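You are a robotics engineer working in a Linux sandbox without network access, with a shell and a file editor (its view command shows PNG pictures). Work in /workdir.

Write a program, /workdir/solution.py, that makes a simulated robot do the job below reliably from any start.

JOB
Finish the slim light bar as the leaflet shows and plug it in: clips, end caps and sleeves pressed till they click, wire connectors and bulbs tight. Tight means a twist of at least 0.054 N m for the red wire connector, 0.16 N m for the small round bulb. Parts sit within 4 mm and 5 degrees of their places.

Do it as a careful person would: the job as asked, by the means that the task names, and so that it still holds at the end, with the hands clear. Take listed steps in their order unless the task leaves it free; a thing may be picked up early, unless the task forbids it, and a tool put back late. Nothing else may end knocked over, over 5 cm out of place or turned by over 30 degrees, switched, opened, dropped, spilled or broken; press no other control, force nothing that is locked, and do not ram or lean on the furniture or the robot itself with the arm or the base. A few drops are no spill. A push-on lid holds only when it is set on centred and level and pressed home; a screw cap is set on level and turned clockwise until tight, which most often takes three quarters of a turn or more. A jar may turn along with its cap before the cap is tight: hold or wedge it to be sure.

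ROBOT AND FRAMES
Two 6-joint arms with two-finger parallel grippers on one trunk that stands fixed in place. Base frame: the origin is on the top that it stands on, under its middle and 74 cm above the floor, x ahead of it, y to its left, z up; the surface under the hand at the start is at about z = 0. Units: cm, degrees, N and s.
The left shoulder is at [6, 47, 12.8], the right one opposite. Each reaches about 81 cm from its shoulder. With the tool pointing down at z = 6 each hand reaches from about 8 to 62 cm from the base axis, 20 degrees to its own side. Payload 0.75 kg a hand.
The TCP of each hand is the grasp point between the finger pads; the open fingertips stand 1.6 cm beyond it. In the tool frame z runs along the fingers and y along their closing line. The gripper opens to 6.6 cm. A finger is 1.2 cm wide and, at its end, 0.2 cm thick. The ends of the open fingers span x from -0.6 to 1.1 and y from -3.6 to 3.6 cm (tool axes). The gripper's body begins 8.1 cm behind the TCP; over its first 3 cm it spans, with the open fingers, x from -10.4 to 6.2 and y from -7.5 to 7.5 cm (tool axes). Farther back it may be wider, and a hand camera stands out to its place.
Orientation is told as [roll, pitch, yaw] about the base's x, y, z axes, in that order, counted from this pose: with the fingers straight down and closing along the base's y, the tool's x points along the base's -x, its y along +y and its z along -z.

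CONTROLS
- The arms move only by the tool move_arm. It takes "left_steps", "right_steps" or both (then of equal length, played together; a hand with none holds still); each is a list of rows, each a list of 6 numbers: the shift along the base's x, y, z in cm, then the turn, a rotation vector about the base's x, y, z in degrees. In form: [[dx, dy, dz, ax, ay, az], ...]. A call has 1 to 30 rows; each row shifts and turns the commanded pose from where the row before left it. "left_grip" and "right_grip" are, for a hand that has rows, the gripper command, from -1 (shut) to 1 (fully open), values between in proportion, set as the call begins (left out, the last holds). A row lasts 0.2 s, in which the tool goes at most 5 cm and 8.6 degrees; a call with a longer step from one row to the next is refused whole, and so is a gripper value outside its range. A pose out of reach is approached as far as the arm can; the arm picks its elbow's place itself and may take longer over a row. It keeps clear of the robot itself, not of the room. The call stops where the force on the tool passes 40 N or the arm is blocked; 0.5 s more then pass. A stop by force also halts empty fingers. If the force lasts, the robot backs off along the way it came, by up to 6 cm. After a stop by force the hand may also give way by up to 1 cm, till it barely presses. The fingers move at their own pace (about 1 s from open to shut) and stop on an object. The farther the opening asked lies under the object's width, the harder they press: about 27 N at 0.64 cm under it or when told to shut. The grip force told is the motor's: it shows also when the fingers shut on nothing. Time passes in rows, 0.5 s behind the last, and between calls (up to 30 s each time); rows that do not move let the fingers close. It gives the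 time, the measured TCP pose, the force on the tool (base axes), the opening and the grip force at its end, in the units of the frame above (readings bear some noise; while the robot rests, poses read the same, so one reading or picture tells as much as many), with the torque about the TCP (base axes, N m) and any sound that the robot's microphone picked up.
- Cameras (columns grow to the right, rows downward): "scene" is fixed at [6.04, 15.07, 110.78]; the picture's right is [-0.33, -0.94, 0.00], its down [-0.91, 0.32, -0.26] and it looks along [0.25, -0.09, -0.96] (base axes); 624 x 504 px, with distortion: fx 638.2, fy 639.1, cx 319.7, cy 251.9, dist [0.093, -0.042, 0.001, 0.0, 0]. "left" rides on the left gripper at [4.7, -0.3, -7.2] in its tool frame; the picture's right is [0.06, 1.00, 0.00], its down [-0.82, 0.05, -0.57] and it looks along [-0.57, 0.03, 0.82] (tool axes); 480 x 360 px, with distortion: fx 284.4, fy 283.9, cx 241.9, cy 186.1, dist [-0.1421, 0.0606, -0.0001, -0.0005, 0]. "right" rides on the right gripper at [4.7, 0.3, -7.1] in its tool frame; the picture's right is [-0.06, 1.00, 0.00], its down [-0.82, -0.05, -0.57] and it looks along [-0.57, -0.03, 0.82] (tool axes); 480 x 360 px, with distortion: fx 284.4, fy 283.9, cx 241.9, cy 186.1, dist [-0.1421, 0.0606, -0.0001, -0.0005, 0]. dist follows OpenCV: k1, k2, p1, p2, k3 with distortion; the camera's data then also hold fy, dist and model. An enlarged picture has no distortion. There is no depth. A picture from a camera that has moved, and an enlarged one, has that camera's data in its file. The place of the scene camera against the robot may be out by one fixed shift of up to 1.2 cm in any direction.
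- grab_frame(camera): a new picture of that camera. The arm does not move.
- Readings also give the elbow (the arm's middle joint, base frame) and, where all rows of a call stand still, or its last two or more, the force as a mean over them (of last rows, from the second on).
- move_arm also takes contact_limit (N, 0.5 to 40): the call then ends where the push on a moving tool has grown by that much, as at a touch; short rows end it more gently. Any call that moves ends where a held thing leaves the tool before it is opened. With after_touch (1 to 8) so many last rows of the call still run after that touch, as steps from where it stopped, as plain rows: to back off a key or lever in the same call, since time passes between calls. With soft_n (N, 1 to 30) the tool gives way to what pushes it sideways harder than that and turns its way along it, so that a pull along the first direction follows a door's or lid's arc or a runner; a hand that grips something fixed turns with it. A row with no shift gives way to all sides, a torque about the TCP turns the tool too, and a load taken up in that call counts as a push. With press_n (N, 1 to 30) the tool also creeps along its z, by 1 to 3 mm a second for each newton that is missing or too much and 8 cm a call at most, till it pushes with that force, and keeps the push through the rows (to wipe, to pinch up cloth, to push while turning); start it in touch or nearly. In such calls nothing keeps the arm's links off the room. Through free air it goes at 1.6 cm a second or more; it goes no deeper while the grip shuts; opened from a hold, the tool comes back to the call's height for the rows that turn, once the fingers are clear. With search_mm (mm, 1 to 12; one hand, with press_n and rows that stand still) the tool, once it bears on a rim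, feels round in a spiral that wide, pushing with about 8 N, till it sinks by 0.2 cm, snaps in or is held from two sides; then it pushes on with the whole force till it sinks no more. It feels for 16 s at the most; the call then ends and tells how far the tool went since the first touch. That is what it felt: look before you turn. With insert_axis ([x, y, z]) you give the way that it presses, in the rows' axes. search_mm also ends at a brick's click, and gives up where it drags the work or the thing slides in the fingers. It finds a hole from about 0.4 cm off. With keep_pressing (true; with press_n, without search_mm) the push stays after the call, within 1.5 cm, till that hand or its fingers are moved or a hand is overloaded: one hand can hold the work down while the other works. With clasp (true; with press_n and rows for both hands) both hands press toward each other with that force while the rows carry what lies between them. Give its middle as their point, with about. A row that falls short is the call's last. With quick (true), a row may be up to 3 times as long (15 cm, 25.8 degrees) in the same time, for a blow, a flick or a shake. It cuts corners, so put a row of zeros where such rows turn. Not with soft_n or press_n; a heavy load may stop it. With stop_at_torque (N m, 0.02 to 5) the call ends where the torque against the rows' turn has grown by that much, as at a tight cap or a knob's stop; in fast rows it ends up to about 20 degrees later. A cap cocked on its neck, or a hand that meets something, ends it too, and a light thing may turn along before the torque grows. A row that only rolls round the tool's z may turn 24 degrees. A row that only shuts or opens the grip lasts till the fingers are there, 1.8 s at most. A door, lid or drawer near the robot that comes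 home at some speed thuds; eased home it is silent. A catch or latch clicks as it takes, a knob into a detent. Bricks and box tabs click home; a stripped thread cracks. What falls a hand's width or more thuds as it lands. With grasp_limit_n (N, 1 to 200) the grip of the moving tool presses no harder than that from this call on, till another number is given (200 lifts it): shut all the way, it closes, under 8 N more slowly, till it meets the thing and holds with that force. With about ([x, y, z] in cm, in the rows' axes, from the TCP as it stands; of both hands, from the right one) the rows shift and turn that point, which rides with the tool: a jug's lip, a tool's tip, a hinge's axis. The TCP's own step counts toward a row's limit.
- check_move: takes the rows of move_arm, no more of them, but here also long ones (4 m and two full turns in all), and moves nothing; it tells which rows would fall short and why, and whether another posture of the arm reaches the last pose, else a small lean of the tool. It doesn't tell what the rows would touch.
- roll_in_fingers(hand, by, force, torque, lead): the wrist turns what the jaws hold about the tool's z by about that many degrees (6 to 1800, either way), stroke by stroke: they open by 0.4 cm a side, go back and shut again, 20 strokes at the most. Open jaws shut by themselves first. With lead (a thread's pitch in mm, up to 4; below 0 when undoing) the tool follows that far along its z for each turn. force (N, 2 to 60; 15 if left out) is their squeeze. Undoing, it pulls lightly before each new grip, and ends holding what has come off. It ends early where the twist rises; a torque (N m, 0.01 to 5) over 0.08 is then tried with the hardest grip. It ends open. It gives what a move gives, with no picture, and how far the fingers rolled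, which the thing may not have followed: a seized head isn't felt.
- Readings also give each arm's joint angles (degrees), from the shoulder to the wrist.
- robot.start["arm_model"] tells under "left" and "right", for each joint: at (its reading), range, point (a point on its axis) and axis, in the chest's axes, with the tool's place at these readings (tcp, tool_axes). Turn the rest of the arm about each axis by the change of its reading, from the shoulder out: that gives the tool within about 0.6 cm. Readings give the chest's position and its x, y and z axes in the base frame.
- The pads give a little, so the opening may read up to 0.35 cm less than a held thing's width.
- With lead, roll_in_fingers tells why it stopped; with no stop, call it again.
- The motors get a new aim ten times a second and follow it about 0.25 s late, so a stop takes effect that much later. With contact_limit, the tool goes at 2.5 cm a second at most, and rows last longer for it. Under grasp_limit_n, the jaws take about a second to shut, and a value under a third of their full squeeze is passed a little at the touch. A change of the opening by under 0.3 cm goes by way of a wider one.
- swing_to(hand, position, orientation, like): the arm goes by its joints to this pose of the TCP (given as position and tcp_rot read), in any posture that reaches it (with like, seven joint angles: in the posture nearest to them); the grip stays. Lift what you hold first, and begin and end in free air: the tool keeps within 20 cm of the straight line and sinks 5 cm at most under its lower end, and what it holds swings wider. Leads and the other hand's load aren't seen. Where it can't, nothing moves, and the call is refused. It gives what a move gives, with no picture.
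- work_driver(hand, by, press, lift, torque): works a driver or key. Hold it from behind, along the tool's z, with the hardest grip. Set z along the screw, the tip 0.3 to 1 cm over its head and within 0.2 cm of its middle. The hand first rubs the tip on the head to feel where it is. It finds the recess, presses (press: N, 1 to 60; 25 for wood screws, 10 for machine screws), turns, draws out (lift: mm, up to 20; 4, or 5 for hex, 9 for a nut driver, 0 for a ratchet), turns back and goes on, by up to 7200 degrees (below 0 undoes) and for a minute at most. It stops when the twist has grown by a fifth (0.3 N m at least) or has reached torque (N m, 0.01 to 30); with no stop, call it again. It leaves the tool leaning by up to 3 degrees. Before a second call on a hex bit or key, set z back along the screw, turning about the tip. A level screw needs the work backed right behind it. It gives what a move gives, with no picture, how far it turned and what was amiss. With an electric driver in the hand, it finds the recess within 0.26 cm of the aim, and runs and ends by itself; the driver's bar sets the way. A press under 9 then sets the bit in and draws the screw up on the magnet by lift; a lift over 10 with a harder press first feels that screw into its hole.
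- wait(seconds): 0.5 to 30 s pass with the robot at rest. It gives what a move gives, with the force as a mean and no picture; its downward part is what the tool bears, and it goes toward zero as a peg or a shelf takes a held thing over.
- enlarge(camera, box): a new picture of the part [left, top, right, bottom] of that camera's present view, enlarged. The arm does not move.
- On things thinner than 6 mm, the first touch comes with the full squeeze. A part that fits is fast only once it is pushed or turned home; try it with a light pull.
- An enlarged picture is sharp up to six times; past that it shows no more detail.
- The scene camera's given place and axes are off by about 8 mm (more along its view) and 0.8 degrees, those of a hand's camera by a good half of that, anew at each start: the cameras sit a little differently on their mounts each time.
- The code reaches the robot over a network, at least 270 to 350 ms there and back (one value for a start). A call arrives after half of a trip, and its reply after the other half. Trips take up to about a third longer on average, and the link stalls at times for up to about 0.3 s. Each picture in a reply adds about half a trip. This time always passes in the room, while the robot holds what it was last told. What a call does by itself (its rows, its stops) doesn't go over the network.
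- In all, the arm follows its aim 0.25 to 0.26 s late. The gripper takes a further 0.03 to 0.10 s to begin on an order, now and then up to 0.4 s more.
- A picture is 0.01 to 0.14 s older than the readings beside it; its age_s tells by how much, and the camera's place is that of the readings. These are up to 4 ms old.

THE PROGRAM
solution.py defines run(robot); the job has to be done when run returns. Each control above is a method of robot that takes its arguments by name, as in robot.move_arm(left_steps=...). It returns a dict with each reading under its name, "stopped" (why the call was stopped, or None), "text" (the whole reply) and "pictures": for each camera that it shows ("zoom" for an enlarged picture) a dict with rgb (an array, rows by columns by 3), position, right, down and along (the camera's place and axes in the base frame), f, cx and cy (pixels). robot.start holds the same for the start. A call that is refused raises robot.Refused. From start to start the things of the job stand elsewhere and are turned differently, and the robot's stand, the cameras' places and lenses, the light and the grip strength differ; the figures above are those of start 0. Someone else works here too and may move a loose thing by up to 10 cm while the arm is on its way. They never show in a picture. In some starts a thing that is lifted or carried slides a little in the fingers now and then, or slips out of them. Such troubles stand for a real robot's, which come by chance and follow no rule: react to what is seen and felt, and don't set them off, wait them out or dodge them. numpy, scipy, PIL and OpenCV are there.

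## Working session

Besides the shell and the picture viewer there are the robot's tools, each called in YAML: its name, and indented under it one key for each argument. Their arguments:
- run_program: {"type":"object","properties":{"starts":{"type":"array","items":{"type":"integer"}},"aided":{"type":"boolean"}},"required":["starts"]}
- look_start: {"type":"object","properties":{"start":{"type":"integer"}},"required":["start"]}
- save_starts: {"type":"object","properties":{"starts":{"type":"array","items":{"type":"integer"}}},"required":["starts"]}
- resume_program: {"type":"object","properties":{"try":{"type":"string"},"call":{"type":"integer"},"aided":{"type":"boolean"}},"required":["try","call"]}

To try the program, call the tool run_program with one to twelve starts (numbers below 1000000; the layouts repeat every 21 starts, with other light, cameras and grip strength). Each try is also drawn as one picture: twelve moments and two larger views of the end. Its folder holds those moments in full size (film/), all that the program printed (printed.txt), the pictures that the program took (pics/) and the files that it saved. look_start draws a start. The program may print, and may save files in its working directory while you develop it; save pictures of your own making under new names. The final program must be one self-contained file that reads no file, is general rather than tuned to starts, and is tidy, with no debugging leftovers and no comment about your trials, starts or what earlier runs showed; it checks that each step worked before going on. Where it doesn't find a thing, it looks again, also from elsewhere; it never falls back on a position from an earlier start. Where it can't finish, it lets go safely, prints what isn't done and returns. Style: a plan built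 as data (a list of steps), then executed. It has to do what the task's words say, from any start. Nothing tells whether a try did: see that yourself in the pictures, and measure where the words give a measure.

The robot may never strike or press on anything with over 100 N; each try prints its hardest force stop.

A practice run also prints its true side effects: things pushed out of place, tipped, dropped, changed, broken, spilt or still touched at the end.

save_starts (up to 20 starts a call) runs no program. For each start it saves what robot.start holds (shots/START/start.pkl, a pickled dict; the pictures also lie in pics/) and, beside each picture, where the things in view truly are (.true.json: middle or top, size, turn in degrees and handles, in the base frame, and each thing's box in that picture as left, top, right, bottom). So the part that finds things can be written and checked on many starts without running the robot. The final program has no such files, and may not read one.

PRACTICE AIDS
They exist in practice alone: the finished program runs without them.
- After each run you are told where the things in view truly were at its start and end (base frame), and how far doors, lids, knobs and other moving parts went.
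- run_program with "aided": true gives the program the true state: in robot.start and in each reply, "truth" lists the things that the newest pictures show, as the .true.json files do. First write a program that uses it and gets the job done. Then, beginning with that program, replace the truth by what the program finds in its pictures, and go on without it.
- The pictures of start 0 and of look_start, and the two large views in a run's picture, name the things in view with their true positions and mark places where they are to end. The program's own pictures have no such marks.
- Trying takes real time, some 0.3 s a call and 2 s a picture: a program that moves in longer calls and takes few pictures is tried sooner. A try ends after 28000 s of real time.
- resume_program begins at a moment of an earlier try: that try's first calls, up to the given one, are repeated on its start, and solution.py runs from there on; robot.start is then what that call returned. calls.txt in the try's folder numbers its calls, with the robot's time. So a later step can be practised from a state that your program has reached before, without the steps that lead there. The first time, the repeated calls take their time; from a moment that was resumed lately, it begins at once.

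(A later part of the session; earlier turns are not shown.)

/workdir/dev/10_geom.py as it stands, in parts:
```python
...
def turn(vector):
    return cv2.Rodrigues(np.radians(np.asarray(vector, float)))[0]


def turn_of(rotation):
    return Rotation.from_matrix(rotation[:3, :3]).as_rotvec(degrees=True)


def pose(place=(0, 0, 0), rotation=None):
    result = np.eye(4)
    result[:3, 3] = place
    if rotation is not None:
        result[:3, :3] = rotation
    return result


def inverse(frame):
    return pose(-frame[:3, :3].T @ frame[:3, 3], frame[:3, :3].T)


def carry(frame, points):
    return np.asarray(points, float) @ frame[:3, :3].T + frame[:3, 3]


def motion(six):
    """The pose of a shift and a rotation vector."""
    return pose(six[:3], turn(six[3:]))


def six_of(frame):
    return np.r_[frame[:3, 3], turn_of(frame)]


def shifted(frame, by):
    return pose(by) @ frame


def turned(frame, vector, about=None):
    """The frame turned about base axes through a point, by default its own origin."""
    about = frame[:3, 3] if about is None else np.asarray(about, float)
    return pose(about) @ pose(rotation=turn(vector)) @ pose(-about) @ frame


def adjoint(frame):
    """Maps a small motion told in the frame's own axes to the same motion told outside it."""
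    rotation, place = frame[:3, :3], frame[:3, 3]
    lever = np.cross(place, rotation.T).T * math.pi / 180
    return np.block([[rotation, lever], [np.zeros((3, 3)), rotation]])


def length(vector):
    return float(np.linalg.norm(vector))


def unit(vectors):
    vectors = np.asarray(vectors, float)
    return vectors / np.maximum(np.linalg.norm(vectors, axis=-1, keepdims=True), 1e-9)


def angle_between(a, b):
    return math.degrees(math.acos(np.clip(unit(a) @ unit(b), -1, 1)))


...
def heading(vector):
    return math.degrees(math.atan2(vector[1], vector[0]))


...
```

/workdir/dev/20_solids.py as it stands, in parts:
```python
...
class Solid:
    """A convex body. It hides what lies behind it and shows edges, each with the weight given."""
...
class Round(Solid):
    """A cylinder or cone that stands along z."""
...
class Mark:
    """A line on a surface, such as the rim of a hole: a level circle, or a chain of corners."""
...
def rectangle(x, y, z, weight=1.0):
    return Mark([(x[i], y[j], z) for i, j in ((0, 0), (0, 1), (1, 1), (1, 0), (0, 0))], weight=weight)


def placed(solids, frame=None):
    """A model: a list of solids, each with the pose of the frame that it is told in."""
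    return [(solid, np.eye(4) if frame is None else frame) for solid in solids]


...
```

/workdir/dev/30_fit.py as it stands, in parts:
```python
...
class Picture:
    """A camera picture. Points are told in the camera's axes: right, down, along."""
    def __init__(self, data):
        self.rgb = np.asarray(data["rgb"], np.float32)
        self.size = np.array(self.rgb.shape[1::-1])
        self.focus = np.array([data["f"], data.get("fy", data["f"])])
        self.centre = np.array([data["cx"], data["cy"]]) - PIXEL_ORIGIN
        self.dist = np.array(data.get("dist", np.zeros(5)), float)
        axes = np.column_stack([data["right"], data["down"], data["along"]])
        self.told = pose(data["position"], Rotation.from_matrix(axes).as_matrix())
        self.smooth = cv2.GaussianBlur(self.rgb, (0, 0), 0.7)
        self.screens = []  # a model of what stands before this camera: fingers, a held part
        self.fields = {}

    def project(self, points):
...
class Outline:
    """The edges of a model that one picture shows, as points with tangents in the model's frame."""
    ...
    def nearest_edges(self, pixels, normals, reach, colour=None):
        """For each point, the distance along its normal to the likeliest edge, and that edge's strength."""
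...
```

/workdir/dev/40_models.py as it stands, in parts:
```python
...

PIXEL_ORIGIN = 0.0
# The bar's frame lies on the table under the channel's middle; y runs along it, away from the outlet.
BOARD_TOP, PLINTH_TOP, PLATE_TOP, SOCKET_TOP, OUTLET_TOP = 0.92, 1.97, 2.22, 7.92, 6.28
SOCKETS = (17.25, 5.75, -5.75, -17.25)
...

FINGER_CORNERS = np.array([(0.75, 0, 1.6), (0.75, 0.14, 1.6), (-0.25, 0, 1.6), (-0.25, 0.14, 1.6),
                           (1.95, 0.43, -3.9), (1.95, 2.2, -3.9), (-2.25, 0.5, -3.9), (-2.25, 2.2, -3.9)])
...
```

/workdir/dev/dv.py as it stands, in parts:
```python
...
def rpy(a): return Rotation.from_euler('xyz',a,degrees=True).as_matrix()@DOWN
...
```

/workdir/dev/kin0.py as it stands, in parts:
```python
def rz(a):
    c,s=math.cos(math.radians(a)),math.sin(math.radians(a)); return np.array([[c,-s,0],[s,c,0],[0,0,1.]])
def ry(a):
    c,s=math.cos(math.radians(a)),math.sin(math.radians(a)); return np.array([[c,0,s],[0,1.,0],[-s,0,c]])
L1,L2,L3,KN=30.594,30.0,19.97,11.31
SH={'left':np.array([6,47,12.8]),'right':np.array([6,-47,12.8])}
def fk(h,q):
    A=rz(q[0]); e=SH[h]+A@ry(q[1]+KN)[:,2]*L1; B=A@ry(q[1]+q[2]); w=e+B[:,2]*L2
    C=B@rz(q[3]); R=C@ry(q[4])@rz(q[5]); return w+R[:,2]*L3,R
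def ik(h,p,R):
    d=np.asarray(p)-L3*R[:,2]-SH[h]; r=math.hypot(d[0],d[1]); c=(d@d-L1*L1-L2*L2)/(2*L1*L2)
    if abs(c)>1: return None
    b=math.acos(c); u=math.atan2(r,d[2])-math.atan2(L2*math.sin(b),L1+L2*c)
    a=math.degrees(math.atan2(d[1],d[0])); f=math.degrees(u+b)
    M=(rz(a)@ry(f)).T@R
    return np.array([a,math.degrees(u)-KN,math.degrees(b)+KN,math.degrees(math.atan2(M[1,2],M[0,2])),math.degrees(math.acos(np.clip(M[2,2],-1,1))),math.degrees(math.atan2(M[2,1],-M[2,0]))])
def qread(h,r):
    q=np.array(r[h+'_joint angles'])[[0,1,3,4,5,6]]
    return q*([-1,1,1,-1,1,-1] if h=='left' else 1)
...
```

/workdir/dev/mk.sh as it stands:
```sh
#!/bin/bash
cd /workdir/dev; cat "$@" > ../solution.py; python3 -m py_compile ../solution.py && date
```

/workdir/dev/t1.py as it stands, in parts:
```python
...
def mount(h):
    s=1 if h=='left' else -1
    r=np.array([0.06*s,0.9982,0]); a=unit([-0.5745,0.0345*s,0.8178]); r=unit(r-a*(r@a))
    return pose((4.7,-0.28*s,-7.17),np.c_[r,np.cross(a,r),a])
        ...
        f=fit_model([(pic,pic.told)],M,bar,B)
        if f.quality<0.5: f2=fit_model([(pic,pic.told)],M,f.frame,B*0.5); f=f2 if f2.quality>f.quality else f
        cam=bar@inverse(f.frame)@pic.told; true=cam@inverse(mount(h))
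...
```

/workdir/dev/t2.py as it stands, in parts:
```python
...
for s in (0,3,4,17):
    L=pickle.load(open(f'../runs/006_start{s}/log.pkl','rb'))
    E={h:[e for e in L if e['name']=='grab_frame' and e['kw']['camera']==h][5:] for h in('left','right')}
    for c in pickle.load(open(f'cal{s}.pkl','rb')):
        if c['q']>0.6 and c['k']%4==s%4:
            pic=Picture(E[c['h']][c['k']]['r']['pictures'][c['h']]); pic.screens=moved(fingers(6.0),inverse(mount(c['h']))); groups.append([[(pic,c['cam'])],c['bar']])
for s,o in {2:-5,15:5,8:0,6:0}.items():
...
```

```bash
cd /workdir/dev && python3 - <<'E'
s=open('40_models.py').read()
a=s.index('BOARD_TOP, PLINTH'); b=s.index('FINGER_CORNERS')
s=s[:a]+'''BOARD_TOP, PLINTH_TOP, PLATE_TOP, SEAT_TOP, SOCKET_TOP, OUTLET_TOP = 0.92, 2.09, 2.33, 2.77, 7.9, 6.24
SOCKETS = (17.25, 5.75, -5.75, -17.25)
SEATS = (0.0, -21.21)
WIRES = (11.5, -11.5)
ENDS = (24.15, -24.15)
OUTLET = -31.46
RINGS = (2.2, 10.5, 18.8, 27.1)


def span(middle, half):
    return middle - half, middle + half


BOARD = [box((-14.49, 15.4), (-39.88, 35.9), (0, BOARD_TOP)),
         *(Round(9.99, y, (BOARD_TOP, 2.29), 1.89) for y in RINGS),
         *(Mark([(9.99, y, 2.29)], 1.36) for y in RINGS)]
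FRAME = [box(span(0, 3.38), (-34.9, 26.18), (BOARD_TOP, PLINTH_TOP)),
         box(span(0, 2.64), span(OUTLET, 2.64), (PLINTH_TOP, 6.16)),
         rectangle(span(0, 1.785), span(OUTLET, 1.785), OUTLET_TOP, 2),
         Mark([(-1.01, OUTLET, OUTLET_TOP)], 0.24, 2),
         *(rectangle(span(0, 0.36), span(OUTLET + y, 0.11), OUTLET_TOP, 2) for y in (-0.63, 0.63)),
         *(Round(0, y, (PLATE_TOP, SOCKET_TOP), 1.685, weight=2) for y in SOCKETS),
         *(Mark([(0, y, SOCKET_TOP)], 1.48, 2) for y in SOCKETS)]
CHANNEL = [rectangle(span(0, 2.53), span(0, 24.98), PLATE_TOP, 0.5),
           *(box(span(x, 0.05), span(0, 23.05), (PLATE_TOP, 3.05), 0) for x in (-2.53, 2.53)),
           *(Round(x, y, (PLATE_TOP, 3.32), 0.295) for x in (-1.7, 1.7) for y in ENDS),
           *(box(span(x, 0.125), span(y, 1.03), (PLATE_TOP, SEAT_TOP)) for x in (-1.362, 1.362) for y in SEATS),
           *(box(span(x, 0.36), span(y + d, 0.133), (PLATE_TOP, SEAT_TOP))
             for x in (-0.875, 0.875) for y in SEATS for d in (-0.896, 0.896))]

'''+s[b:]
open('40_models.py','w').write(s)
E
sed -i 's/if f.quality<0.5:/if f.quality<0.72:/' t1.py
(python3 t1.py 3 >/dev/null; python3 t1.py 0 >/dev/null ) & (python3 t1.py 4 > /dev/null; python3 t1.py 17 >/dev/null); wait
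cat > t3.py <<'E'
exec(open('t1.py').read().split("if __name__")[0])
exec(open('kin0.py').read())
def FK(h,q): p,R=fk(h,q); return pose(p,R)
def frames(h,q):
    A=rz(q[0]); e=SH[h]+A@ry(q[1]+KN)[:,2]*L1; B=A@ry(q[1]+q[2]); w=e+B[:,2]*L2; C=B@rz(q[3]); R=C@ry(q[4])@rz(q[5])
    return [(SH[h],Z),(SH[h],A[:,1]),(e,A[:,1]),(w,B[:,2]),(w,C[:,1]),(w,R[:,2])],e,w,R
def grav(h,q):
    J,e,w,R=frames(h,q); m=[((SH[h]+e)/2,0.8,1),((e+w)/2,0.7,2),(w+R[:,2]*7,0.9,4)]
    return np.array([sum(np.cross(c-p,-Z*9.81*k)@a/100 for c,k,n in m if n>=j or (j==3 and n==4)) for j,(p,a) in enumerate(J)])
if __name__=='__main__':
 for s in (0,3,4,17):
  C=pickle.load(open(f'cal{s}.pkl','rb'))
  print(s,np.sort([c['q'] for c in C])[[0,1,2,4,8,16,46]])
  for h in('left','right'):
    D=[c for c in C if c['h']==h and c['q']>0.66]
    for c in D:
        c['tool']=pose(c['last'][h+'_position'],rpy(c['last'][h+'_tcp_rot'])); c['qr']=qread(h,c['last']); c['qi']=ik(h,c['tool'][:3,3],c['tool'][:3,:3]); c['qc']=ik(h,*c['cmd']); c['g']=grav(h,c['qr'])
    e=np.array([six_of(inverse(c['tool'])@FK(h,c['qr'])) for c in D]); e2=np.array([six_of(inverse(c['tool']@mount(h))@c['told']) for c in D])
    print(' ',h,len(D),'fk-read',e.mean(0),e.std(0),'told',e2.mean(0),e2.std(0))
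    def model(x,c,lev):
        q=c['qi']+x[:6]
        if lev>=1: q=q+x[18:24]*c['g']
        if lev>=2: q=q+x[24:30]*np.tanh((c['qc']-c['qi'])/0.1)
        return turned(shifted(FK(h,q),x[12:15]),x[15:18],SH[h])@motion(x[6:12])@mount(h)
    for lev in (0,1,2):
        def res(x): return np.r_[np.concatenate([six_of(inverse(c['cam']@inverse(mount(h)))@model(x,c,lev)@inverse(mount(h)))/[.04,.04,.04,.15,.15,.15] for c in D]),x/np.r_[[2]*6,[.4]*3,[.5]*3,[.3]*3,[.3]*3,[1]*6,[.3]*6]]
        o=least_squares(res,np.zeros(30),loss='soft_l1'); r=o.fun[:-30].reshape(-1,6)*[.04,.04,.04,.15,.15,.15]
        print('    ',lev,np.sqrt((r**2).mean(0)),*( ['dq',o.x[:6],'m',o.x[6:12],'b',o.x[12:18],'g',o.x[18:24],'bl',o.x[24:]] if lev==2 else []))
E
python3 t3.py
```

```text
0 [0.6  0.61 0.64 0.66 0.69 0.75 0.79]
  left 46 fk-read [-0.01 -0.03  0.01  0.01  0.05  0.04] [0.03 0.03 0.03 0.05 0.04 0.05] told [-0.06 -0.08 -0.06  0.05  0.07 -0.02] [0.04 0.04 0.03 0.08 0.05 0.03]
     0 [0.02 0.02 0.03 0.08 0.08 0.06]
     1 [0.02 0.02 0.03 0.08 0.08 0.05]
     2 [0.02 0.02 0.03 0.08 0.08 0.05] dq [-0.23  0.12 -0.65  0.71  0.01  0.41] m [-0.09 -0.07 -0.51 -0.1  -0.56  0.03] b [ 0.06 -0.1  -0.16  0.01 -0.22 -0.01] g [ 0.    0.    0.2  -0.34 -0.41  0.  ] bl [ 0.01  0.01  0.02 -0.    0.    0.01]
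  right 42 fk-read [-0.02  0.02  0.01  0.    0.05 -0.02] [0.03 0.02 0.03 0.04 0.04 0.04] told [ 0.01 -0.01  0.01  0.06  0.08 -0.02] [0.03 0.01 0.02 0.04 0.04 0.03]
     0 [0.01 0.02 0.02 0.09 0.05 0.06]
     1 [0.02 0.02 0.02 0.09 0.05 0.06]
     2 [0.01 0.02 0.02 0.09 0.05 0.06] dq [-0.52 -0.23  0.15  1.77 -0.98 -1.71] m [ 0.1  -0.16 -0.27 -0.02 -0.06 -0.08] b [-0.48 -0.16 -0.    0.17  0.33 -0.01] g [ 0.    0.   -0.11 -0.07 -0.08  0.  ] bl [ 0.   -0.    0.01  0.02 -0.   -0.  ]
3 [0.59 0.6  0.6  0.62 0.64 0.68 0.76]
  left 46 fk-read [-0.02 -0.02  0.   -0.    0.05  0.05] [0.03 0.03 0.03 0.05 0.04 0.05] told [-0.02  0.02  0.    0.12 -0.05  0.14] [0.05 0.04 0.02 0.05 0.06 0.04]
     0 [0.02 0.02 0.03 0.07 0.06 0.04]
     1 [0.02 0.02 0.03 0.07 0.06 0.04]
     2 [0.02 0.02 0.03 0.07 0.05 0.04] dq [ 0.07 -0.23  0.35 -0.5   2.16 -0.3 ] m [ 0.64 -0.01 -0.74 -0.15  0.05 -0.02] b [ 0.92  0.03 -0.06 -0.18 -0.03  0.  ] g [-0.    0.02  0.02  0.08 -0.21 -0.  ] bl [ 0.01 -0.    0.01  0.02  0.    0.02]
  right 33 fk-read [-0.01  0.02  0.01 -0.01  0.03 -0.04] [0.03 0.02 0.02 0.04 0.05 0.05] told [ 0.02 -0.07 -0.03  0.11 -0.03  0.13] [0.03 0.02 0.02 0.06 0.05 0.04]
     0 [0.03 0.06 0.1  0.24 0.19 0.12]
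     1 [0.03 0.06 0.1  0.24 0.18 0.12]
     2 [0.03 0.06 0.1  0.24 0.18 0.12] dq [-0.11 -0.02  0.16  0.64  1.05 -0.85] m [-0.16 -0.37 -0.29  0.64 -0.07 -0.05] b [ 0.41 -0.09  0.01  0.27  0.14 -0.  ] g [ 0.    0.01 -0.05  0.09 -0.22  0.  ] bl [ 0.01  0.    0.   -0.01  0.   -0.03]
4 [0.57 0.58 0.58 0.62 0.64 0.68 0.74]
  left 42 fk-read [-0.01 -0.03  0.02  0.    0.06  0.05] [0.02 0.02 0.04 0.06 0.04 0.05] told [-0.05  0.   -0.   -0.04 -0.04 -0.03] [0.04 0.03 0.02 0.06 0.05 0.05]
     0 [0.02 0.02 0.03 0.09 0.06 0.04]
     1 [0.02 0.02 0.03 0.08 0.06 0.04]
     2 [0.02 0.02 0.03 0.08 0.06 0.04] dq [ 0.89 -0.29  0.22 -2.67  0.51  1.11] m [-0.12  0.51 -0.01 -0.38 -0.22  0.06] b [ 0.33  0.16 -0.16 -0.39 -0.04  0.02] g [-0.    0.    0.06 -0.19 -0.25 -0.  ] bl [ 0.    0.    0.01  0.    0.02 -0.01]
  right 36 fk-read [-0.02  0.03  0.02 -0.    0.05 -0.06] [0.03 0.03 0.03 0.05 0.05 0.05] told [ 0.03 -0.05 -0.01 -0.05 -0.04 -0.06] [0.02 0.02 0.02 0.05 0.05 0.05]
     0 [0.01 0.02 0.02 0.06 0.05 0.04]
     1 [0.01 0.02 0.02 0.06 0.05 0.04]
     2 [0.01 0.02 0.02 0.06 0.05 0.04] dq [ 0.24 -0.18 -0.39 -0.85  0.74 -0.38] m [-0.59  0.13  0.08 -0.34  0.22 -0.02] b [ 0.03  0.05 -0.1  -0.07  0.56  0.01] g [ 0.   -0.01 -0.03 -0.33 -0.11  0.  ] bl [ 0.01 -0.    0.01  0.    0.   -0.01]
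17 [0.53 0.6  0.62 0.64 0.67 0.7  0.76]
  left 46 fk-read [-0.02 -0.03  0.02  0.    0.04  0.04] [0.03 0.03 0.03 0.06 0.06 0.05] told [ 0.01 -0.01  0.    0.07 -0.06 -0.03] [0.03 0.03 0.03 0.07 0.05 0.03]
     0 [0.02 0.02 0.04 0.07 0.07 0.04]
     1 [0.02 0.02 0.04 0.07 0.07 0.04]
     2 [0.02 0.02 0.04 0.07 0.07 0.04] dq [ 0.23 -0.41  0.76 -1.28 -2.6  -3.17] m [ 0.28 -0.6   0.22 -0.28  0.07 -0.11] b [-0.66  0.18 -0.01 -0.36  0.14  0.  ] g [ 0.    0.02 -0.11  0.17  0.05  0.  ] bl [ 0.02  0.01  0.    0.01 -0.01 -0.  ]
  right 39 fk-read [-0.01  0.02  0.01  0.01  0.04 -0.03] [0.03 0.03 0.03 0.04 0.05 0.05] told [ 0.01 -0.07 -0.03  0.06 -0.05 -0.03] [0.02 0.02 0.01 0.05 0.04 0.03]
     0 [0.03 0.03 0.08 0.11 0.16 0.11]
     1 [0.03 0.03 0.08 0.11 0.16 0.11]
     2 [0.03 0.03 0.08 0.11 0.16 0.1 ] dq [ 0.14  0.37  0.34 -0.75 -1.56 -0.96] m [-0.27  0.16  0.26 -0.12 -0.28 -0.05] b [-0.5   0.07  0.05 -0.11 -0.27  0.  ] g [ 0.   -0.01 -0.06 -0.11 -0.14  0.  ] bl [ 0.   -0.01  0.    0.01  0.01  0.01]
```

```bash
cd /workdir/dev && cat > t4.py <<'E'
exec(open('t3.py').read().split("if __name__=='__main__':\n for")[0])
data=[]
for s in (0,3,4,17):
  C=pickle.load(open(f'cal{s}.pkl','rb')); L=pickle.load(open(f'../runs/006_start{s}/log.pkl','rb'))
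  for h in('left','right'):
    D=[c for c in C if c['h']==h and c['q']>0.67]
    for c in D:
        c['tool']=pose(c['last'][h+'_position'],rpy(c['last'][h+'_tcp_rot'])); c['qi']=ik(h,c['tool'][:3,3],c['tool'][:3,:3])
    def model(x,c): return turned(shifted(FK(h,c['qi']+x[:6]),x[12:15]),x[15:18],SH[h])@motion(x[6:12])@mount(h)
    def res(x): return np.r_[np.concatenate([six_of(inverse(c['cam']@inverse(mount(h)))@model(x,c)@inverse(mount(h)))/[.03,.03,.03,.1,.1,.1] for c in D]),x/np.r_[[2]*6,[.4]*3,[.5]*3,[.5]*3,[.2]*3]]
    o=least_squares(res,np.zeros(18),loss='cauchy')
    E=[e for e in L if e['name'] in('grab_frame','enlarge') and e['kw']['camera']==h][:7]
    data.append((s,h,o.x[6:12],[(Picture(list(e['r']['pictures'].values())[0]),e['last'][h+'_finger_gap']) for e in E]))
def edges(x):
    A=np.array([x[0],x[1],x[2]]);B=np.array([x[3],x[1],x[2]]);Ao=A+[0,x[4],0]
    return [(Ao,np.array([x[5],x[6],-2.5]),.03,.9),(A,B,.15,.85),(B,np.array([x[7],x[8],-2.5]),.03,.9),(A,np.array([x[5],x[8],-2.5]),.2,.9)]
def pts(x,m,h,pic,g):
    T=inverse(motion(m)@mount(h)); out=[]; o2=[]
    for k,(a,b,t0,t1) in enumerate(edges(x)):
        t=np.linspace(t0,t1,20 if k!=1 else 8)[:,None]
        for sd in(-1,1):
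            f=lambda P:(P+[0,g/2,0])*[1,sd,1]
            out.append(f(a+t*(b-a))); o2.append(f(a+(t+.01)*(b-a)))
    return pic.project(carry(T,np.vstack(out)))+x[9],pic.project(carry(T,np.vstack(o2)))+x[9]
x=np.array([.75,0,1.6,-.25,.14,1.6,1.6,-1.75,.38,0]); ms=np.array([d[2] for d in data]); m0=ms.copy()
for rch in (9,6,4,2.5,1.5,1):
    obs=[]
    for i,(s,h,_,P) in enumerate(data):
        for pic,g in P:
            if g<1: continue
            uv,u2=pts(x,ms[i],h,pic,g); n=unit(u2-uv)@np.array([[0,1],[-1,0]]); o=Outline.__new__(Outline); o.picture=pic
            off,st=o.nearest_edges(uv,n,rch*pic.focus[0]/284); ins=np.all((uv>4)&(uv<pic.size-5),1)
            obs.append((i,h,pic,g,uv+off[:,None]*n,n,st*ins*284/pic.focus[0]))
    def res(v):
        x=v[:10]; M=v[10:].reshape(-1,6)
        return np.r_[np.concatenate([((pts(x,M[i],h,pic,g)[0]-t)*n).sum(1)*w for i,h,pic,g,t,n,w in obs]),((M-m0)/[.05,.05,.15,.2,.2,.4]).ravel(),x[9]*3]
    o=least_squares(res,np.r_[x,ms.ravel()],loss='cauchy',f_scale=rch*.7,max_nfev=8); x=o.x[:10]; ms=o.x[10:].reshape(-1,6); print(x,np.median(np.abs(o.fun[o.fun!=0])))
print(np.c_[m0,ms-m0])
E
python3 t4.py
cat > t5.py <<'E'
exec(open('t3.py').read().split("if __name__=='__main__':\n for")[0])
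for s in (0,3,4,17):
  L=pickle.load(open(f'../runs/006_start{s}/log.pkl','rb'))
  for h in('left','right'):
    rows=[];prev=None
    for e in L:
        if e['name']!='move_arm' or h+'_steps' not in e['kw']: continue
        r=e['r']; qc=ik(h,*e['cmd'][h]); q=ik(h,r[h+'_position'],rpy(r[h+'_tcp_rot']))
        if qc is None or q is None: continue
        J,_,_,_=frames(h,q); p=np.array(r[h+'_position'])
        tau=np.array([np.cross(p-c,r[h+'_force'])@a/100+np.dot(r[h+'_ft_torque'],a) for c,a in J])
        if prev is not None: rows.append(np.r_[qc-q,tau,qc-prev])
        prev=qc
    R=np.array(rows); out=[]
    for j in range(6):
        k=np.polyfit(R[:,j],R[:,6+j],1); big=np.abs(R[:,12+j])>2
        up=R[big&(R[:,12+j]>0),j]; dn=R[big&(R[:,12+j]<0),j]
        out.append('k%.2f(%.2f) +%.2f(%.2f) %.2f(%.2f)'%(k[0],np.std(R[:,6+j]-np.polyval(k,R[:,j])),np.median(up),up.std(),np.median(dn),dn.std()))
    print(s,h[0],' | '.join(out))
E
python3 t5.py
```

```text
[ 0.85 -0.01  1.58 -0.16  0.13  1.64  1.96 -1.63  0.4  -0.33] 0.2081983561411869
[ 0.85 -0.    1.58 -0.16  0.12  1.63  2.01 -1.63  0.4  -0.36] 0.18014378551205684
[ 0.84 -0.01  1.56 -0.16  0.15  1.64  2.   -1.63  0.4  -0.35] 0.170408521047555
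[ 0.84 -0.01  1.55 -0.16  0.16  1.64  1.99 -1.63  0.4  -0.35] 0.17283738805461524
[ 0.84 -0.01  1.55 -0.15  0.16  1.64  1.99 -1.63  0.4  -0.36] 0.16954995228109376
[ 0.84 -0.01  1.55 -0.15  0.16  1.64  1.99 -1.62  0.4  -0.36] 0.1604835277305743
[[-0.1  -0.09 -0.48 -0.08 -0.57  0.02 -0.   -0.01  0.07  0.12  0.03  0.37]
 [ 0.11 -0.16 -0.27 -0.02 -0.06 -0.06  0.01 -0.03 -0.04 -0.03  0.04 -0.08]
 [ 0.64 -0.01 -0.72 -0.16  0.04 -0.02 -0.01 -0.01  0.02  0.15  0.04  0.11]
 [-0.16 -0.38 -0.24  0.61 -0.08 -0.05 -0.01 -0.02 -0.04 -0.01  0.   -0.59]
 [-0.13  0.51  0.02 -0.37 -0.21  0.05  0.01 -0.01  0.02  0.13 -0.07  0.1 ]
 [-0.59  0.14  0.12 -0.35  0.22 -0.02  0.01 -0.02  0.   -0.04  0.    0.03]
 [ 0.28 -0.6   0.23 -0.29  0.08 -0.06 -0.01 -0.02 -0.03  0.22 -0.02 -0.37]
 [-0.26  0.15  0.26 -0.14 -0.28 -0.05 -0.   -0.03  0.   -0.03  0.02  0.28]]
0 l k-0.10(0.54) +0.01(0.35) -0.19(0.45) | k0.82(1.54) +0.33(0.78) -1.63(0.56) | k-1.75(4.88) +0.50(0.44) -0.19(1.11) | k-0.01(0.20) +0.25(0.99) 0.53(0.84) | k-0.44(3.65) +-0.03(0.96) -0.24(0.63) | k-0.02(0.03) +0.16(0.42) -0.28(0.55)
0 r k-0.32(0.40) +0.15(0.31) -0.23(0.41) | k1.03(1.06) +1.06(0.34) -0.92(0.47) | k-4.27(3.79) +-0.32(0.53) -1.46(0.50) | k0.01(0.18) +0.39(0.87) -0.09(0.51) | k1.19(3.13) +0.45(0.61) -0.20(0.51) | k-0.02(0.04) +0.15(0.32) -0.19(0.45)
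3 l k-0.31(0.43) +0.09(0.44) -0.52(0.39) | k0.36(1.05) +0.72(0.51) -1.18(0.30) | k-3.99(3.28) +0.39(0.37) -0.53(0.72) | k-0.01(0.22) +0.06(0.84) -0.09(0.71) | k1.17(2.55) +-0.03(0.73) -0.42(0.44) | k-0.01(0.03) +-0.20(0.53) -0.39(0.42)
3 r k-0.37(0.38) +0.09(0.29) -0.35(0.29) | k1.01(1.64) +0.25(0.90) -1.66(0.68) | k-3.14(4.43) +0.60(0.74) -0.28(0.90) | k0.01(0.16) +0.50(0.74) -0.30(0.86) | k1.16(3.85) +0.06(0.78) -0.37(0.74) | k-0.01(0.04) +0.20(0.34) -0.15(0.42)
4 l k0.08(0.42) +-0.23(0.36) -0.22(0.33) | k0.97(1.55) +0.77(0.80) -1.05(0.49) | k-1.96(4.68) +0.19(0.52) -0.77(1.23) | k0.06(0.18) +0.51(0.56) 0.50(0.70) | k0.09(3.53) +0.15(1.11) -0.00(0.68) | k-0.05(0.04) +-0.07(0.39) -0.27(0.37)
4 r k-0.29(0.38) +0.16(0.31) -0.31(0.45) | k0.67(1.33) +0.35(0.67) -1.18(0.53) | k-2.09(4.53) +0.49(0.56) -0.31(1.02) | k0.02(0.17) +0.40(0.97) -0.04(0.56) | k0.10(3.17) +-0.27(0.72) -0.59(0.57) | k-0.00(0.04) +0.02(0.38) -0.08(0.37)
17 l k-0.13(0.41) +-0.03(0.54) -0.28(0.34) | k0.62(1.43) +1.61(0.99) -0.49(0.69) | k-1.45(3.77) +-0.08(0.99) -0.74(1.89) | k0.01(0.17) +0.26(0.52) 0.09(0.85) | k1.00(2.63) +0.10(1.30) -0.53(1.03) | k-0.00(0.03) +0.05(0.98) -0.05(0.85)
17 r k-0.53(0.39) +0.20(0.33) -0.18(0.35) | k0.87(1.18) +0.32(0.36) -1.41(0.25) | k-4.54(3.19) +0.13(0.48) -0.84(0.55) | k0.07(0.20) +0.57(0.49) 0.58(0.60) | k1.29(2.76) +0.16(0.45) -0.12(0.55) | k-0.01(0.04) +0.16(0.34) 0.10(0.34)
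```

```bash
cd /workdir/dev && python3 - <<'E'
s=open('40_models.py').read()
s=s.replace("PIXEL_ORIGIN = 0.0\n","")
a=s.index('FINGER_CORNERS')
s=s[:a]+'''# A finger in the tool's frame, with the gripper shut.
FINGER = np.array([(0.84, 0, 1.55), (0.84, 0.15, 1.55), (-0.15, 0, 1.55), (-0.15, 0.15, 1.55),
                   (1.95, 0.56, -4.1), (1.95, 2.71, -4.1), (-2.2, 0.56, -4.1), (-2.2, 2.71, -4.1)])
FINGERS = {side: Solid(FINGER * (1, side, 1)) for side in (-1, 1)}
KNUCKLES = {side: box((-3, 2.75), (0.56 * side, 3.6 * side), (-6.5, -4.1), 0) for side in (-1, 1)}


def fingers(gap):
    return [(part[side], pose((0, side * gap / 2, 0))) for side in (-1, 1) for part in (FINGERS, KNUCKLES)]


def finger_outline(gap):
    """The fingers' edges that stand against the background in the hand's camera."""
    lines = [FINGER[[1, 5]], FINGER[[0, 2, 6]]]
    return placed([Mark((line + (0, gap / 2, 0)) * (1, side, 1)) for line in lines for side in (-1, 1)])
'''
open('40_models.py','w').write(s)
s=open('30_fit.py').read()
s=s.replace("- PIXEL_ORIGIN","- 0.5")
open('30_fit.py','w').write(s)
E
cat > 50_arm.py <<'E'


# ---------------------------------------------------------------- an arm: kinematics, calibration, moves

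class Trouble(Exception):
    """A step did not go as planned."""


def turn_y(angle):
    c, s = math.cos(math.radians(angle)), math.sin(math.radians(angle))
    return np.array([[c, 0, s], [0, 1, 0], [-s, 0, c]])


def turn_z(angle):
    c, s = math.cos(math.radians(angle)), math.sin(math.radians(angle))
    return np.array([[c, -s, 0], [s, c, 0], [0, 0, 1]])


class Linkage:
    """Joints: swivel, shoulder, elbow, forearm roll, wrist pitch, wrist roll."""
    LOWER = np.array([-170, -95, 17, -165, 8, -168])
    UPPER = np.array([170, 67, 170, 165, 123, 168])
    CRANK = 11.31  # the upper arm's line leads the shoulder's angle by this much

    def __init__(self, model, chest):
        points = np.array(model["point"], float) + chest
        self.shoulder = points[1]
        self.upper, self.fore = length(points[3] - points[1]), length(points[5] - points[3])
        self.hand = length(np.add(model["tcp"], chest) - points[5])

    def chain(self, q):
        """Elbow, wrist and the tool's pose."""
        swivel = turn_z(q[0])
        elbow = self.shoulder + swivel @ turn_y(q[1] + self.CRANK)[:, 2] * self.upper
        forearm = swivel @ turn_y(q[1] + q[2])
        wrist = elbow + forearm[:, 2] * self.fore
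        axes = forearm @ turn_z(q[3]) @ turn_y(q[4]) @ turn_z(q[5])
        return elbow, wrist, pose(wrist + axes[:, 2] * self.hand, axes)

    def tool(self, q):
        return self.chain(q)[2]

    def joints(self, tool):
        """The elbow-up posture; a pose out of reach gives the straight arm."""
        way = tool[:3, 3] - self.hand * tool[:3, 2] - self.shoulder
        cosine = (way @ way - self.upper ** 2 - self.fore ** 2) / (2 * self.upper * self.fore)
        bend = math.acos(np.clip(cosine, -1, 1))
        lean = math.atan2(length(way[:2]), way[2]) - math.atan2(self.fore * math.sin(bend),
                                                                 self.upper + self.fore * math.cos(bend))
        m = (turn_z(heading(way)) @ turn_y(math.degrees(lean + bend))).T @ tool[:3, :3]
        return np.array([heading(way), math.degrees(lean) - self.CRANK, math.degrees(bend) + self.CRANK,
                         heading(m[:, 2]), angle_between(m[:, 2], Z), heading((-m[2, 0], m[2, 1]))])

    def allows(self, q, spare=0):
        return bool(np.all(q > self.LOWER + spare) and np.all(q < self.UPPER - spare))


def read_pose(reply, side):
    axes = Rotation.from_euler("xyz", reply[side + "_tcp_rot"], degrees=True).as_matrix() @ DOWN
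    return pose(reply[side + "_position"], axes)


class Calibration:
    """Where the hand truly is in the bar's frame, learnt from pictures of the bar and the fingers.

    The unknowns are the joints' offsets, the camera's mount, the base's pose and the sag of two joints.
    """
    SPREAD = np.r_[0.6, 0.6, 0.7, 2, 2, 2, 0.45, 0.45, 0.45, 0.4, 0.4, 0.4, 2, 2, 0.2, 0.25, 0.25, 1, 0.3, 0.3]

    def __init__(self, linkage, mount, base):
        self.linkage, self.told_mount, self.rough_base = linkage, mount, base
        self.x = np.zeros(len(self.SPREAD))
        self.covariance = np.diag(self.SPREAD ** 2)
        self.records = []

    def offsets(self, q, x):
        sag = np.sin(np.radians([q[1] + q[2], q[1] + q[2] + q[4]]))
        return x[:6] + (0, 0, x[18] * sag[0], 0, x[19] * sag[1], 0)

    def base(self, x=None):
        return self.rough_base @ motion((self.x if x is None else x)[12:18])

    def mount(self, x=None):
        return self.told_mount @ motion((self.x if x is None else x)[6:12])

    def tool(self, q, x=None):
        x = self.x if x is None else x
        return self.base(x) @ self.linkage.tool(q + self.offsets(q, x))

    def camera(self, q, x=None):
        """The camera's pose at these joint readings; with none, its pose in the tool's frame."""
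        return self.mount(x) if q is None else self.tool(q, x) @ self.mount(x)

    def joints(self, tool):
        q = self.linkage.joints(inverse(self.base()) @ tool)
        return q - self.offsets(q - self.x[:6], self.x)

    def slopes(self, q):
        back = inverse(self.camera(q))
        return np.column_stack([six_of(back @ self.camera(q, self.x + step)) * 1e3
                                for step in np.eye(len(self.x)) * 1e-3])

    def doubt(self, q, floor=(0.05, 0.15)):
        """A basis for what the camera's pose may be off by, as a motion of the bar's frame."""
        slopes = self.slopes(q)
        spread = slopes @ self.covariance @ slopes.T + np.diag(np.repeat(floor, 3) ** 2)
        return adjoint(self.camera(q)) @ np.linalg.cholesky(spread)

    def learn(self, q, fit):
        """Takes in a fit that was made from the camera pose which this calibration gave."""
        camera = inverse(fit.frame) @ self.camera(q)
        information = adjoint(camera).T @ fit.information @ adjoint(camera)
        floor = np.diag(np.repeat((0.015, 0.05), 3) ** 2)
        spread = 2 * np.linalg.inv(information + 1e-4 * np.eye(6)) + floor
        self.records.append([q, camera, np.linalg.inv(np.linalg.cholesky(spread)), None])
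        for _ in range(3):
            normal, pull = np.diag(self.SPREAD ** -2.0), -self.x / self.SPREAD ** 2
            for record in self.records:
                q, camera, scale, slopes = record
                if slopes is None or len(self.records) < 8:
                    slopes = record[3] = scale @ self.slopes(q)
                miss = scale @ six_of(inverse(self.camera(q)) @ camera)
                trust = 1 / (1 + miss @ miss / 20)
                normal, pull = normal + trust * slopes.T @ slopes, pull + trust * slopes.T @ miss
            self.covariance = np.linalg.inv(normal)
            self.x = self.x + self.covariance @ pull


class Arm:
    """Moves one arm by its joints. Friction makes each joint trail its command; that play is fed forward."""
    PLAY = np.array([0.2, 0.85, 0.45, 0.2, 0.2, 0.2])
    OPEN = 6.6

    def __init__(self, robot, side):
        self.robot, self.side = robot, side
        self.sign = 1 if side == "left" else -1
        self.linkage = Linkage(robot.start["arm_model"][side], np.array(robot.start["chest position"]))
        self.calibration = None
        self.q = np.zeros(6)
        self.take(robot.start)
        self.told_mount = inverse(read_pose(robot.start, side)) @ Picture(robot.start["pictures"][side]).told
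        self.aim = self.linkage.tool(self.q)  # the commanded pose, as far as it is known
        self.play, self.bias = self.PLAY.copy(), np.zeros(6)
        self.held = []  # a model of what the fingers hold, in the tool's frame

    def take(self, reply):
        q = self.linkage.joints(read_pose(reply, self.side))
        self.q = q
        self.gap = reply[self.side + "_finger_gap"]
        self.force = np.array(reply.get(self.side + "_mean force", reply[self.side + "_force"]))
        self.reply = reply

    @property
    def tool(self):
        return self.calibration.tool(self.q)

    @property
    def camera(self):
        return self.calibration.camera(self.q)

    def joints(self, tool):
        return self.calibration.joints(tool)

    def reaches(self, tool, spare=0):
        return self.linkage.allows(self.joints(tool), spare)

    def send(self, rows, gap=None, **options):
        if gap is not None:
            options[self.side + "_grip"] = float(np.clip(2 * gap / self.OPEN - 1, -1, 1))
        reply = self.robot.move_arm(**{self.side + "_steps": [[float(v) for v in row] for row in rows]}, **options)
        self.take(reply)
        return reply

    def lose_aim(self):
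        """After a stop or a press the command lies near where the hand has got to."""
        self.aim, self.bias = self.linkage.tool(self.q), np.zeros(6)

    def follow(self, path, rest=0, **options):
        """Goes through these joint readings, one to a row."""
        before, rows, way, run = self.q, [], np.zeros(6), np.zeros(6)
        for q in path:
            step = q - before
            run = np.where(step * run > 0, run + step, np.where(np.abs(step) > 1e-3, step, run))
            way = np.clip(run / 0.02, -1, 1)
            aim = self.linkage.tool(q + self.bias + way * self.play)
            row = np.r_[aim[:3, 3] - self.aim[:3, 3], turn_of(aim[:3, :3] @ self.aim[:3, :3].T)]
            count = math.ceil(max(length(row[:3]) / 4.9, length(row[3:]) / 8.5, 1))
            rows += [row / count] * count
            before, self.aim = q, aim
        rows += [np.zeros(6)] * rest
        start = self.q
        for first in range(0, len(rows), 30):
            reply = self.send(rows[first:first + 30], **options)
            if reply["stopped"]:
                self.lose_aim()
                return reply
        went = (np.abs(way) == 1) & ((self.q - (before - run)) * way > 0.05)
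        self.bias += np.where(went, 0.7 * (before - self.q), 0)
        return reply
E
cat > devrun.py <<'E'


# ---- development harness
import pickle, time, os, copy
np.set_printoptions(precision=2, suppress=True, linewidth=200)
class Logged:
    def __init__(s, robot):
        s._r=robot; s.start=robot.start; s.Refused=robot.Refused; s.log=[dict(name='start',kw={},r=robot.start)]; s.n=0; s.truth=robot.start.get('truth')
    def __getattr__(s, name):
        f=getattr(s._r,name)
        def call(**kw):
            r=f(**kw); s.n+=1
            if 'truth' in r: s.truth=r['truth']
            s.log.append(dict(name=name,kw=kw,r=r)); return r
        return call
    def save(s): pickle.dump(s.log,open('log.pkl','wb'))
E
cat > e4.py <<'E'
def run(robot):
    robot=Logged(robot); rng=np.random.default_rng(0); out=[]
    for side in('left','right'):
        a=Arm(robot,side); sg=a.sign
        def line(T,n): q1=a.linkage.joints(T); return [a.q+(q1-a.q)*(k+1)/n for k in range(n)]
        for P in ([36,sg*0.5,13],[30,sg*25,13]):
            T=pose(P,DOWN); a.follow(line(T,8),rest=1)
            for i in range(22):
                d=np.r_[rng.normal(0,1,3)*[.5,.2,.1,.05][i%4],rng.normal(0,1,3)*[.5,.2,.1,.05][i%4]]
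                if i>=14: d=np.r_[0,0,-0.25,0,0,0]
                T=pose(T[:3,3]+d[:3],turn(d[3:])@T[:3,:3]); q0=a.q.copy(); b0=a.bias.copy(); qg=a.linkage.joints(T)
                a.follow([qg],rest=i%2)
                qc=a.linkage.joints(a.aim); out.append(dict(side=side,P=P,q0=q0,qg=qg,qc=qc,q=a.q.copy(),t=a.reply['t'],err=a.linkage.tool(a.q)[:3,3]-T[:3,3],F=a.force))
        a.follow(line(pose([20,sg*45,24],DOWN),10))
    pickle.dump(out,open('servo.pkl','wb'))
E
./mk.sh 00* 10* 20* 30* 40* 50* devrun.py e4.py
```

```text
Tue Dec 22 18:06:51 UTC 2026
```

run_program:
  starts: [0,1]
  aided: true

```text
start 0: the program ran to its end; ended at 122 s after 94 calls; force stops 0; side effects: none; picture: runs/007_start0/film.png
truly, at the start (base frame, cm): brass cover middle [22.2, 0.8, 2.2], turned 91.0 degrees; yellow cord clip middle [18.5, 34.2, 1.0], turned 158.0 degrees; red wire connector middle [15.9, 13.4, 1.2], turned -175.0 degrees; black end cap middle [42.7, 33.4, 2.7], turned 101.0 degrees; yellow cord clip middle [30.3, 26.0, 1.9], turned -90.0 degrees; red wire connector middle [29.8, 23.0, 2.1], turned 94.0 degrees; brass sleeve middle [48.2, -7.4, 2.0], turned -109.0 degrees; small round bulb middle [43.3, 40.5, 4.0], turned -109.0 degrees; brass sleeve middle [45.8, -15.2, 2.0], turned -90.0 degrees; small round bulb middle [48.0, 23.2, 4.9], turned -160.0 degrees; brass sleeve middle [45.8, -23.5, 2.0], turned -90.0 degrees; small round bulb middle [46.7, 14.3, 4.9], turned 106.0 degrees; brass sleeve middle [45.8, -31.8, 2.0], turned -90.0 degrees; small round bulb middle [49.2, 5.2, 4.9], turned -11.0 degrees; light bar plug middle [23.6, -32.9, 1.7], turned 180.0 degrees; light bar kit board middle [36.3, -3.5, 1.2], turned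 -90.0 degrees
truly, at the end (base frame, cm): brass cover middle [22.2, 0.8, 2.2], turned 91.0 degrees; yellow cord clip middle [18.5, 34.2, 1.0], turned 158.0 degrees; red wire connector middle [15.9, 13.4, 1.2], turned -175.0 degrees; black end cap middle [42.7, 33.4, 2.7], turned 101.0 degrees; yellow cord clip middle [30.3, 26.0, 1.9], turned -90.0 degrees; red wire connector middle [29.8, 23.0, 2.1], turned 94.0 degrees; black end cap middle [50.4, -37.6, 2.7], turned 65.0 degrees; brass sleeve middle [48.2, -7.4, 2.0], turned -109.0 degrees; small round bulb middle [43.3, 40.5, 4.0], turned -109.0 degrees; brass sleeve middle [45.8, -15.2, 2.0], turned -90.0 degrees; small round bulb middle [48.0, 23.2, 4.9], turned -160.0 degrees; brass sleeve middle [45.8, -23.5, 2.0], turned -90.0 degrees; small round bulb middle [46.7, 14.3, 4.9], turned 106.0 degrees; brass sleeve middle [45.8, -31.8, 2.0], turned -90.0 degrees; small round bulb middle [49.2, 5.2, 4.9], turned -11.0 degrees; light bar plug middle [23.6, -32.9, 1.7], turned 180.0 degrees

start 1: the program ran to its end; ended at 113 s after 94 calls; force stops 0; side effects: none; picture: runs/007_start1/film.png
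truly, at the start (base frame, cm): brass cover middle [22.0, 0.2, 2.7], turned -89.0 degrees; yellow cord clip middle [17.0, 28.1, 1.9], turned -55.0 degrees; red wire connector middle [3.5, 34.0, 1.2], turned -35.0 degrees; black end cap middle [39.2, 33.7, 1.8], turned -32.0 degrees; yellow cord clip middle [29.0, 26.7, 1.9], turned 134.0 degrees; red wire connector middle [38.4, 1.1, 2.1], turned 79.0 degrees; black end cap middle [43.2, -50.5, 0.8], turned -92.0 degrees; brass sleeve middle [40.8, -11.9, 2.0], turned -90.0 degrees; small round bulb middle [53.4, 22.1, 4.0], turned -179.0 degrees; brass sleeve middle [40.8, -20.2, 2.0], turned -90.0 degrees; small round bulb middle [38.5, 24.5, 4.9], turned -117.0 degrees; brass sleeve middle [40.8, -28.5, 2.0], turned -90.0 degrees; small round bulb middle [44.6, 4.6, 4.9], turned -70.0 degrees; brass sleeve middle [40.8, -36.8, 2.0], turned -90.0 degrees; small round bulb middle [40.8, -4.3, 4.9], turned -90.0 degrees; light bar plug middle [18.6, -37.9, 1.7], turned 180.0 degrees
truly, at the end (base frame, cm): brass cover middle [22.0, 0.2, 2.7], turned -89.0 degrees; yellow cord clip middle [17.0, 28.1, 1.9], turned -55.0 degrees; red wire connector middle [3.5, 34.0, 1.2], turned -35.0 degrees; black end cap middle [39.2, 33.7, 1.8], turned -32.0 degrees; yellow cord clip middle [29.0, 26.7, 1.9], turned 134.0 degrees; red wire connector middle [38.4, 1.1, 2.1], turned 79.0 degrees; black end cap middle [43.2, -50.5, 0.8], turned -92.0 degrees; brass sleeve middle [40.8, -11.9, 2.0], turned -90.0 degrees; small round bulb middle [53.4, 22.1, 4.0], turned -179.0 degrees; brass sleeve middle [40.8, -20.2, 2.0], turned -90.0 degrees; small round bulb middle [38.5, 24.5, 4.9], turned -117.0 degrees; brass sleeve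 middle [40.8, -28.5, 2.0], turned -90.0 degrees; small round bulb middle [44.6, 4.6, 4.9], turned -70.0 degrees; brass sleeve middle [40.8, -36.8, 2.0], turned -90.0 degrees; small round bulb middle [40.8, -4.3, 4.9], turned -90.0 degrees; light bar plug middle [18.6, -37.9, 1.7], turned 180.0 degrees
```

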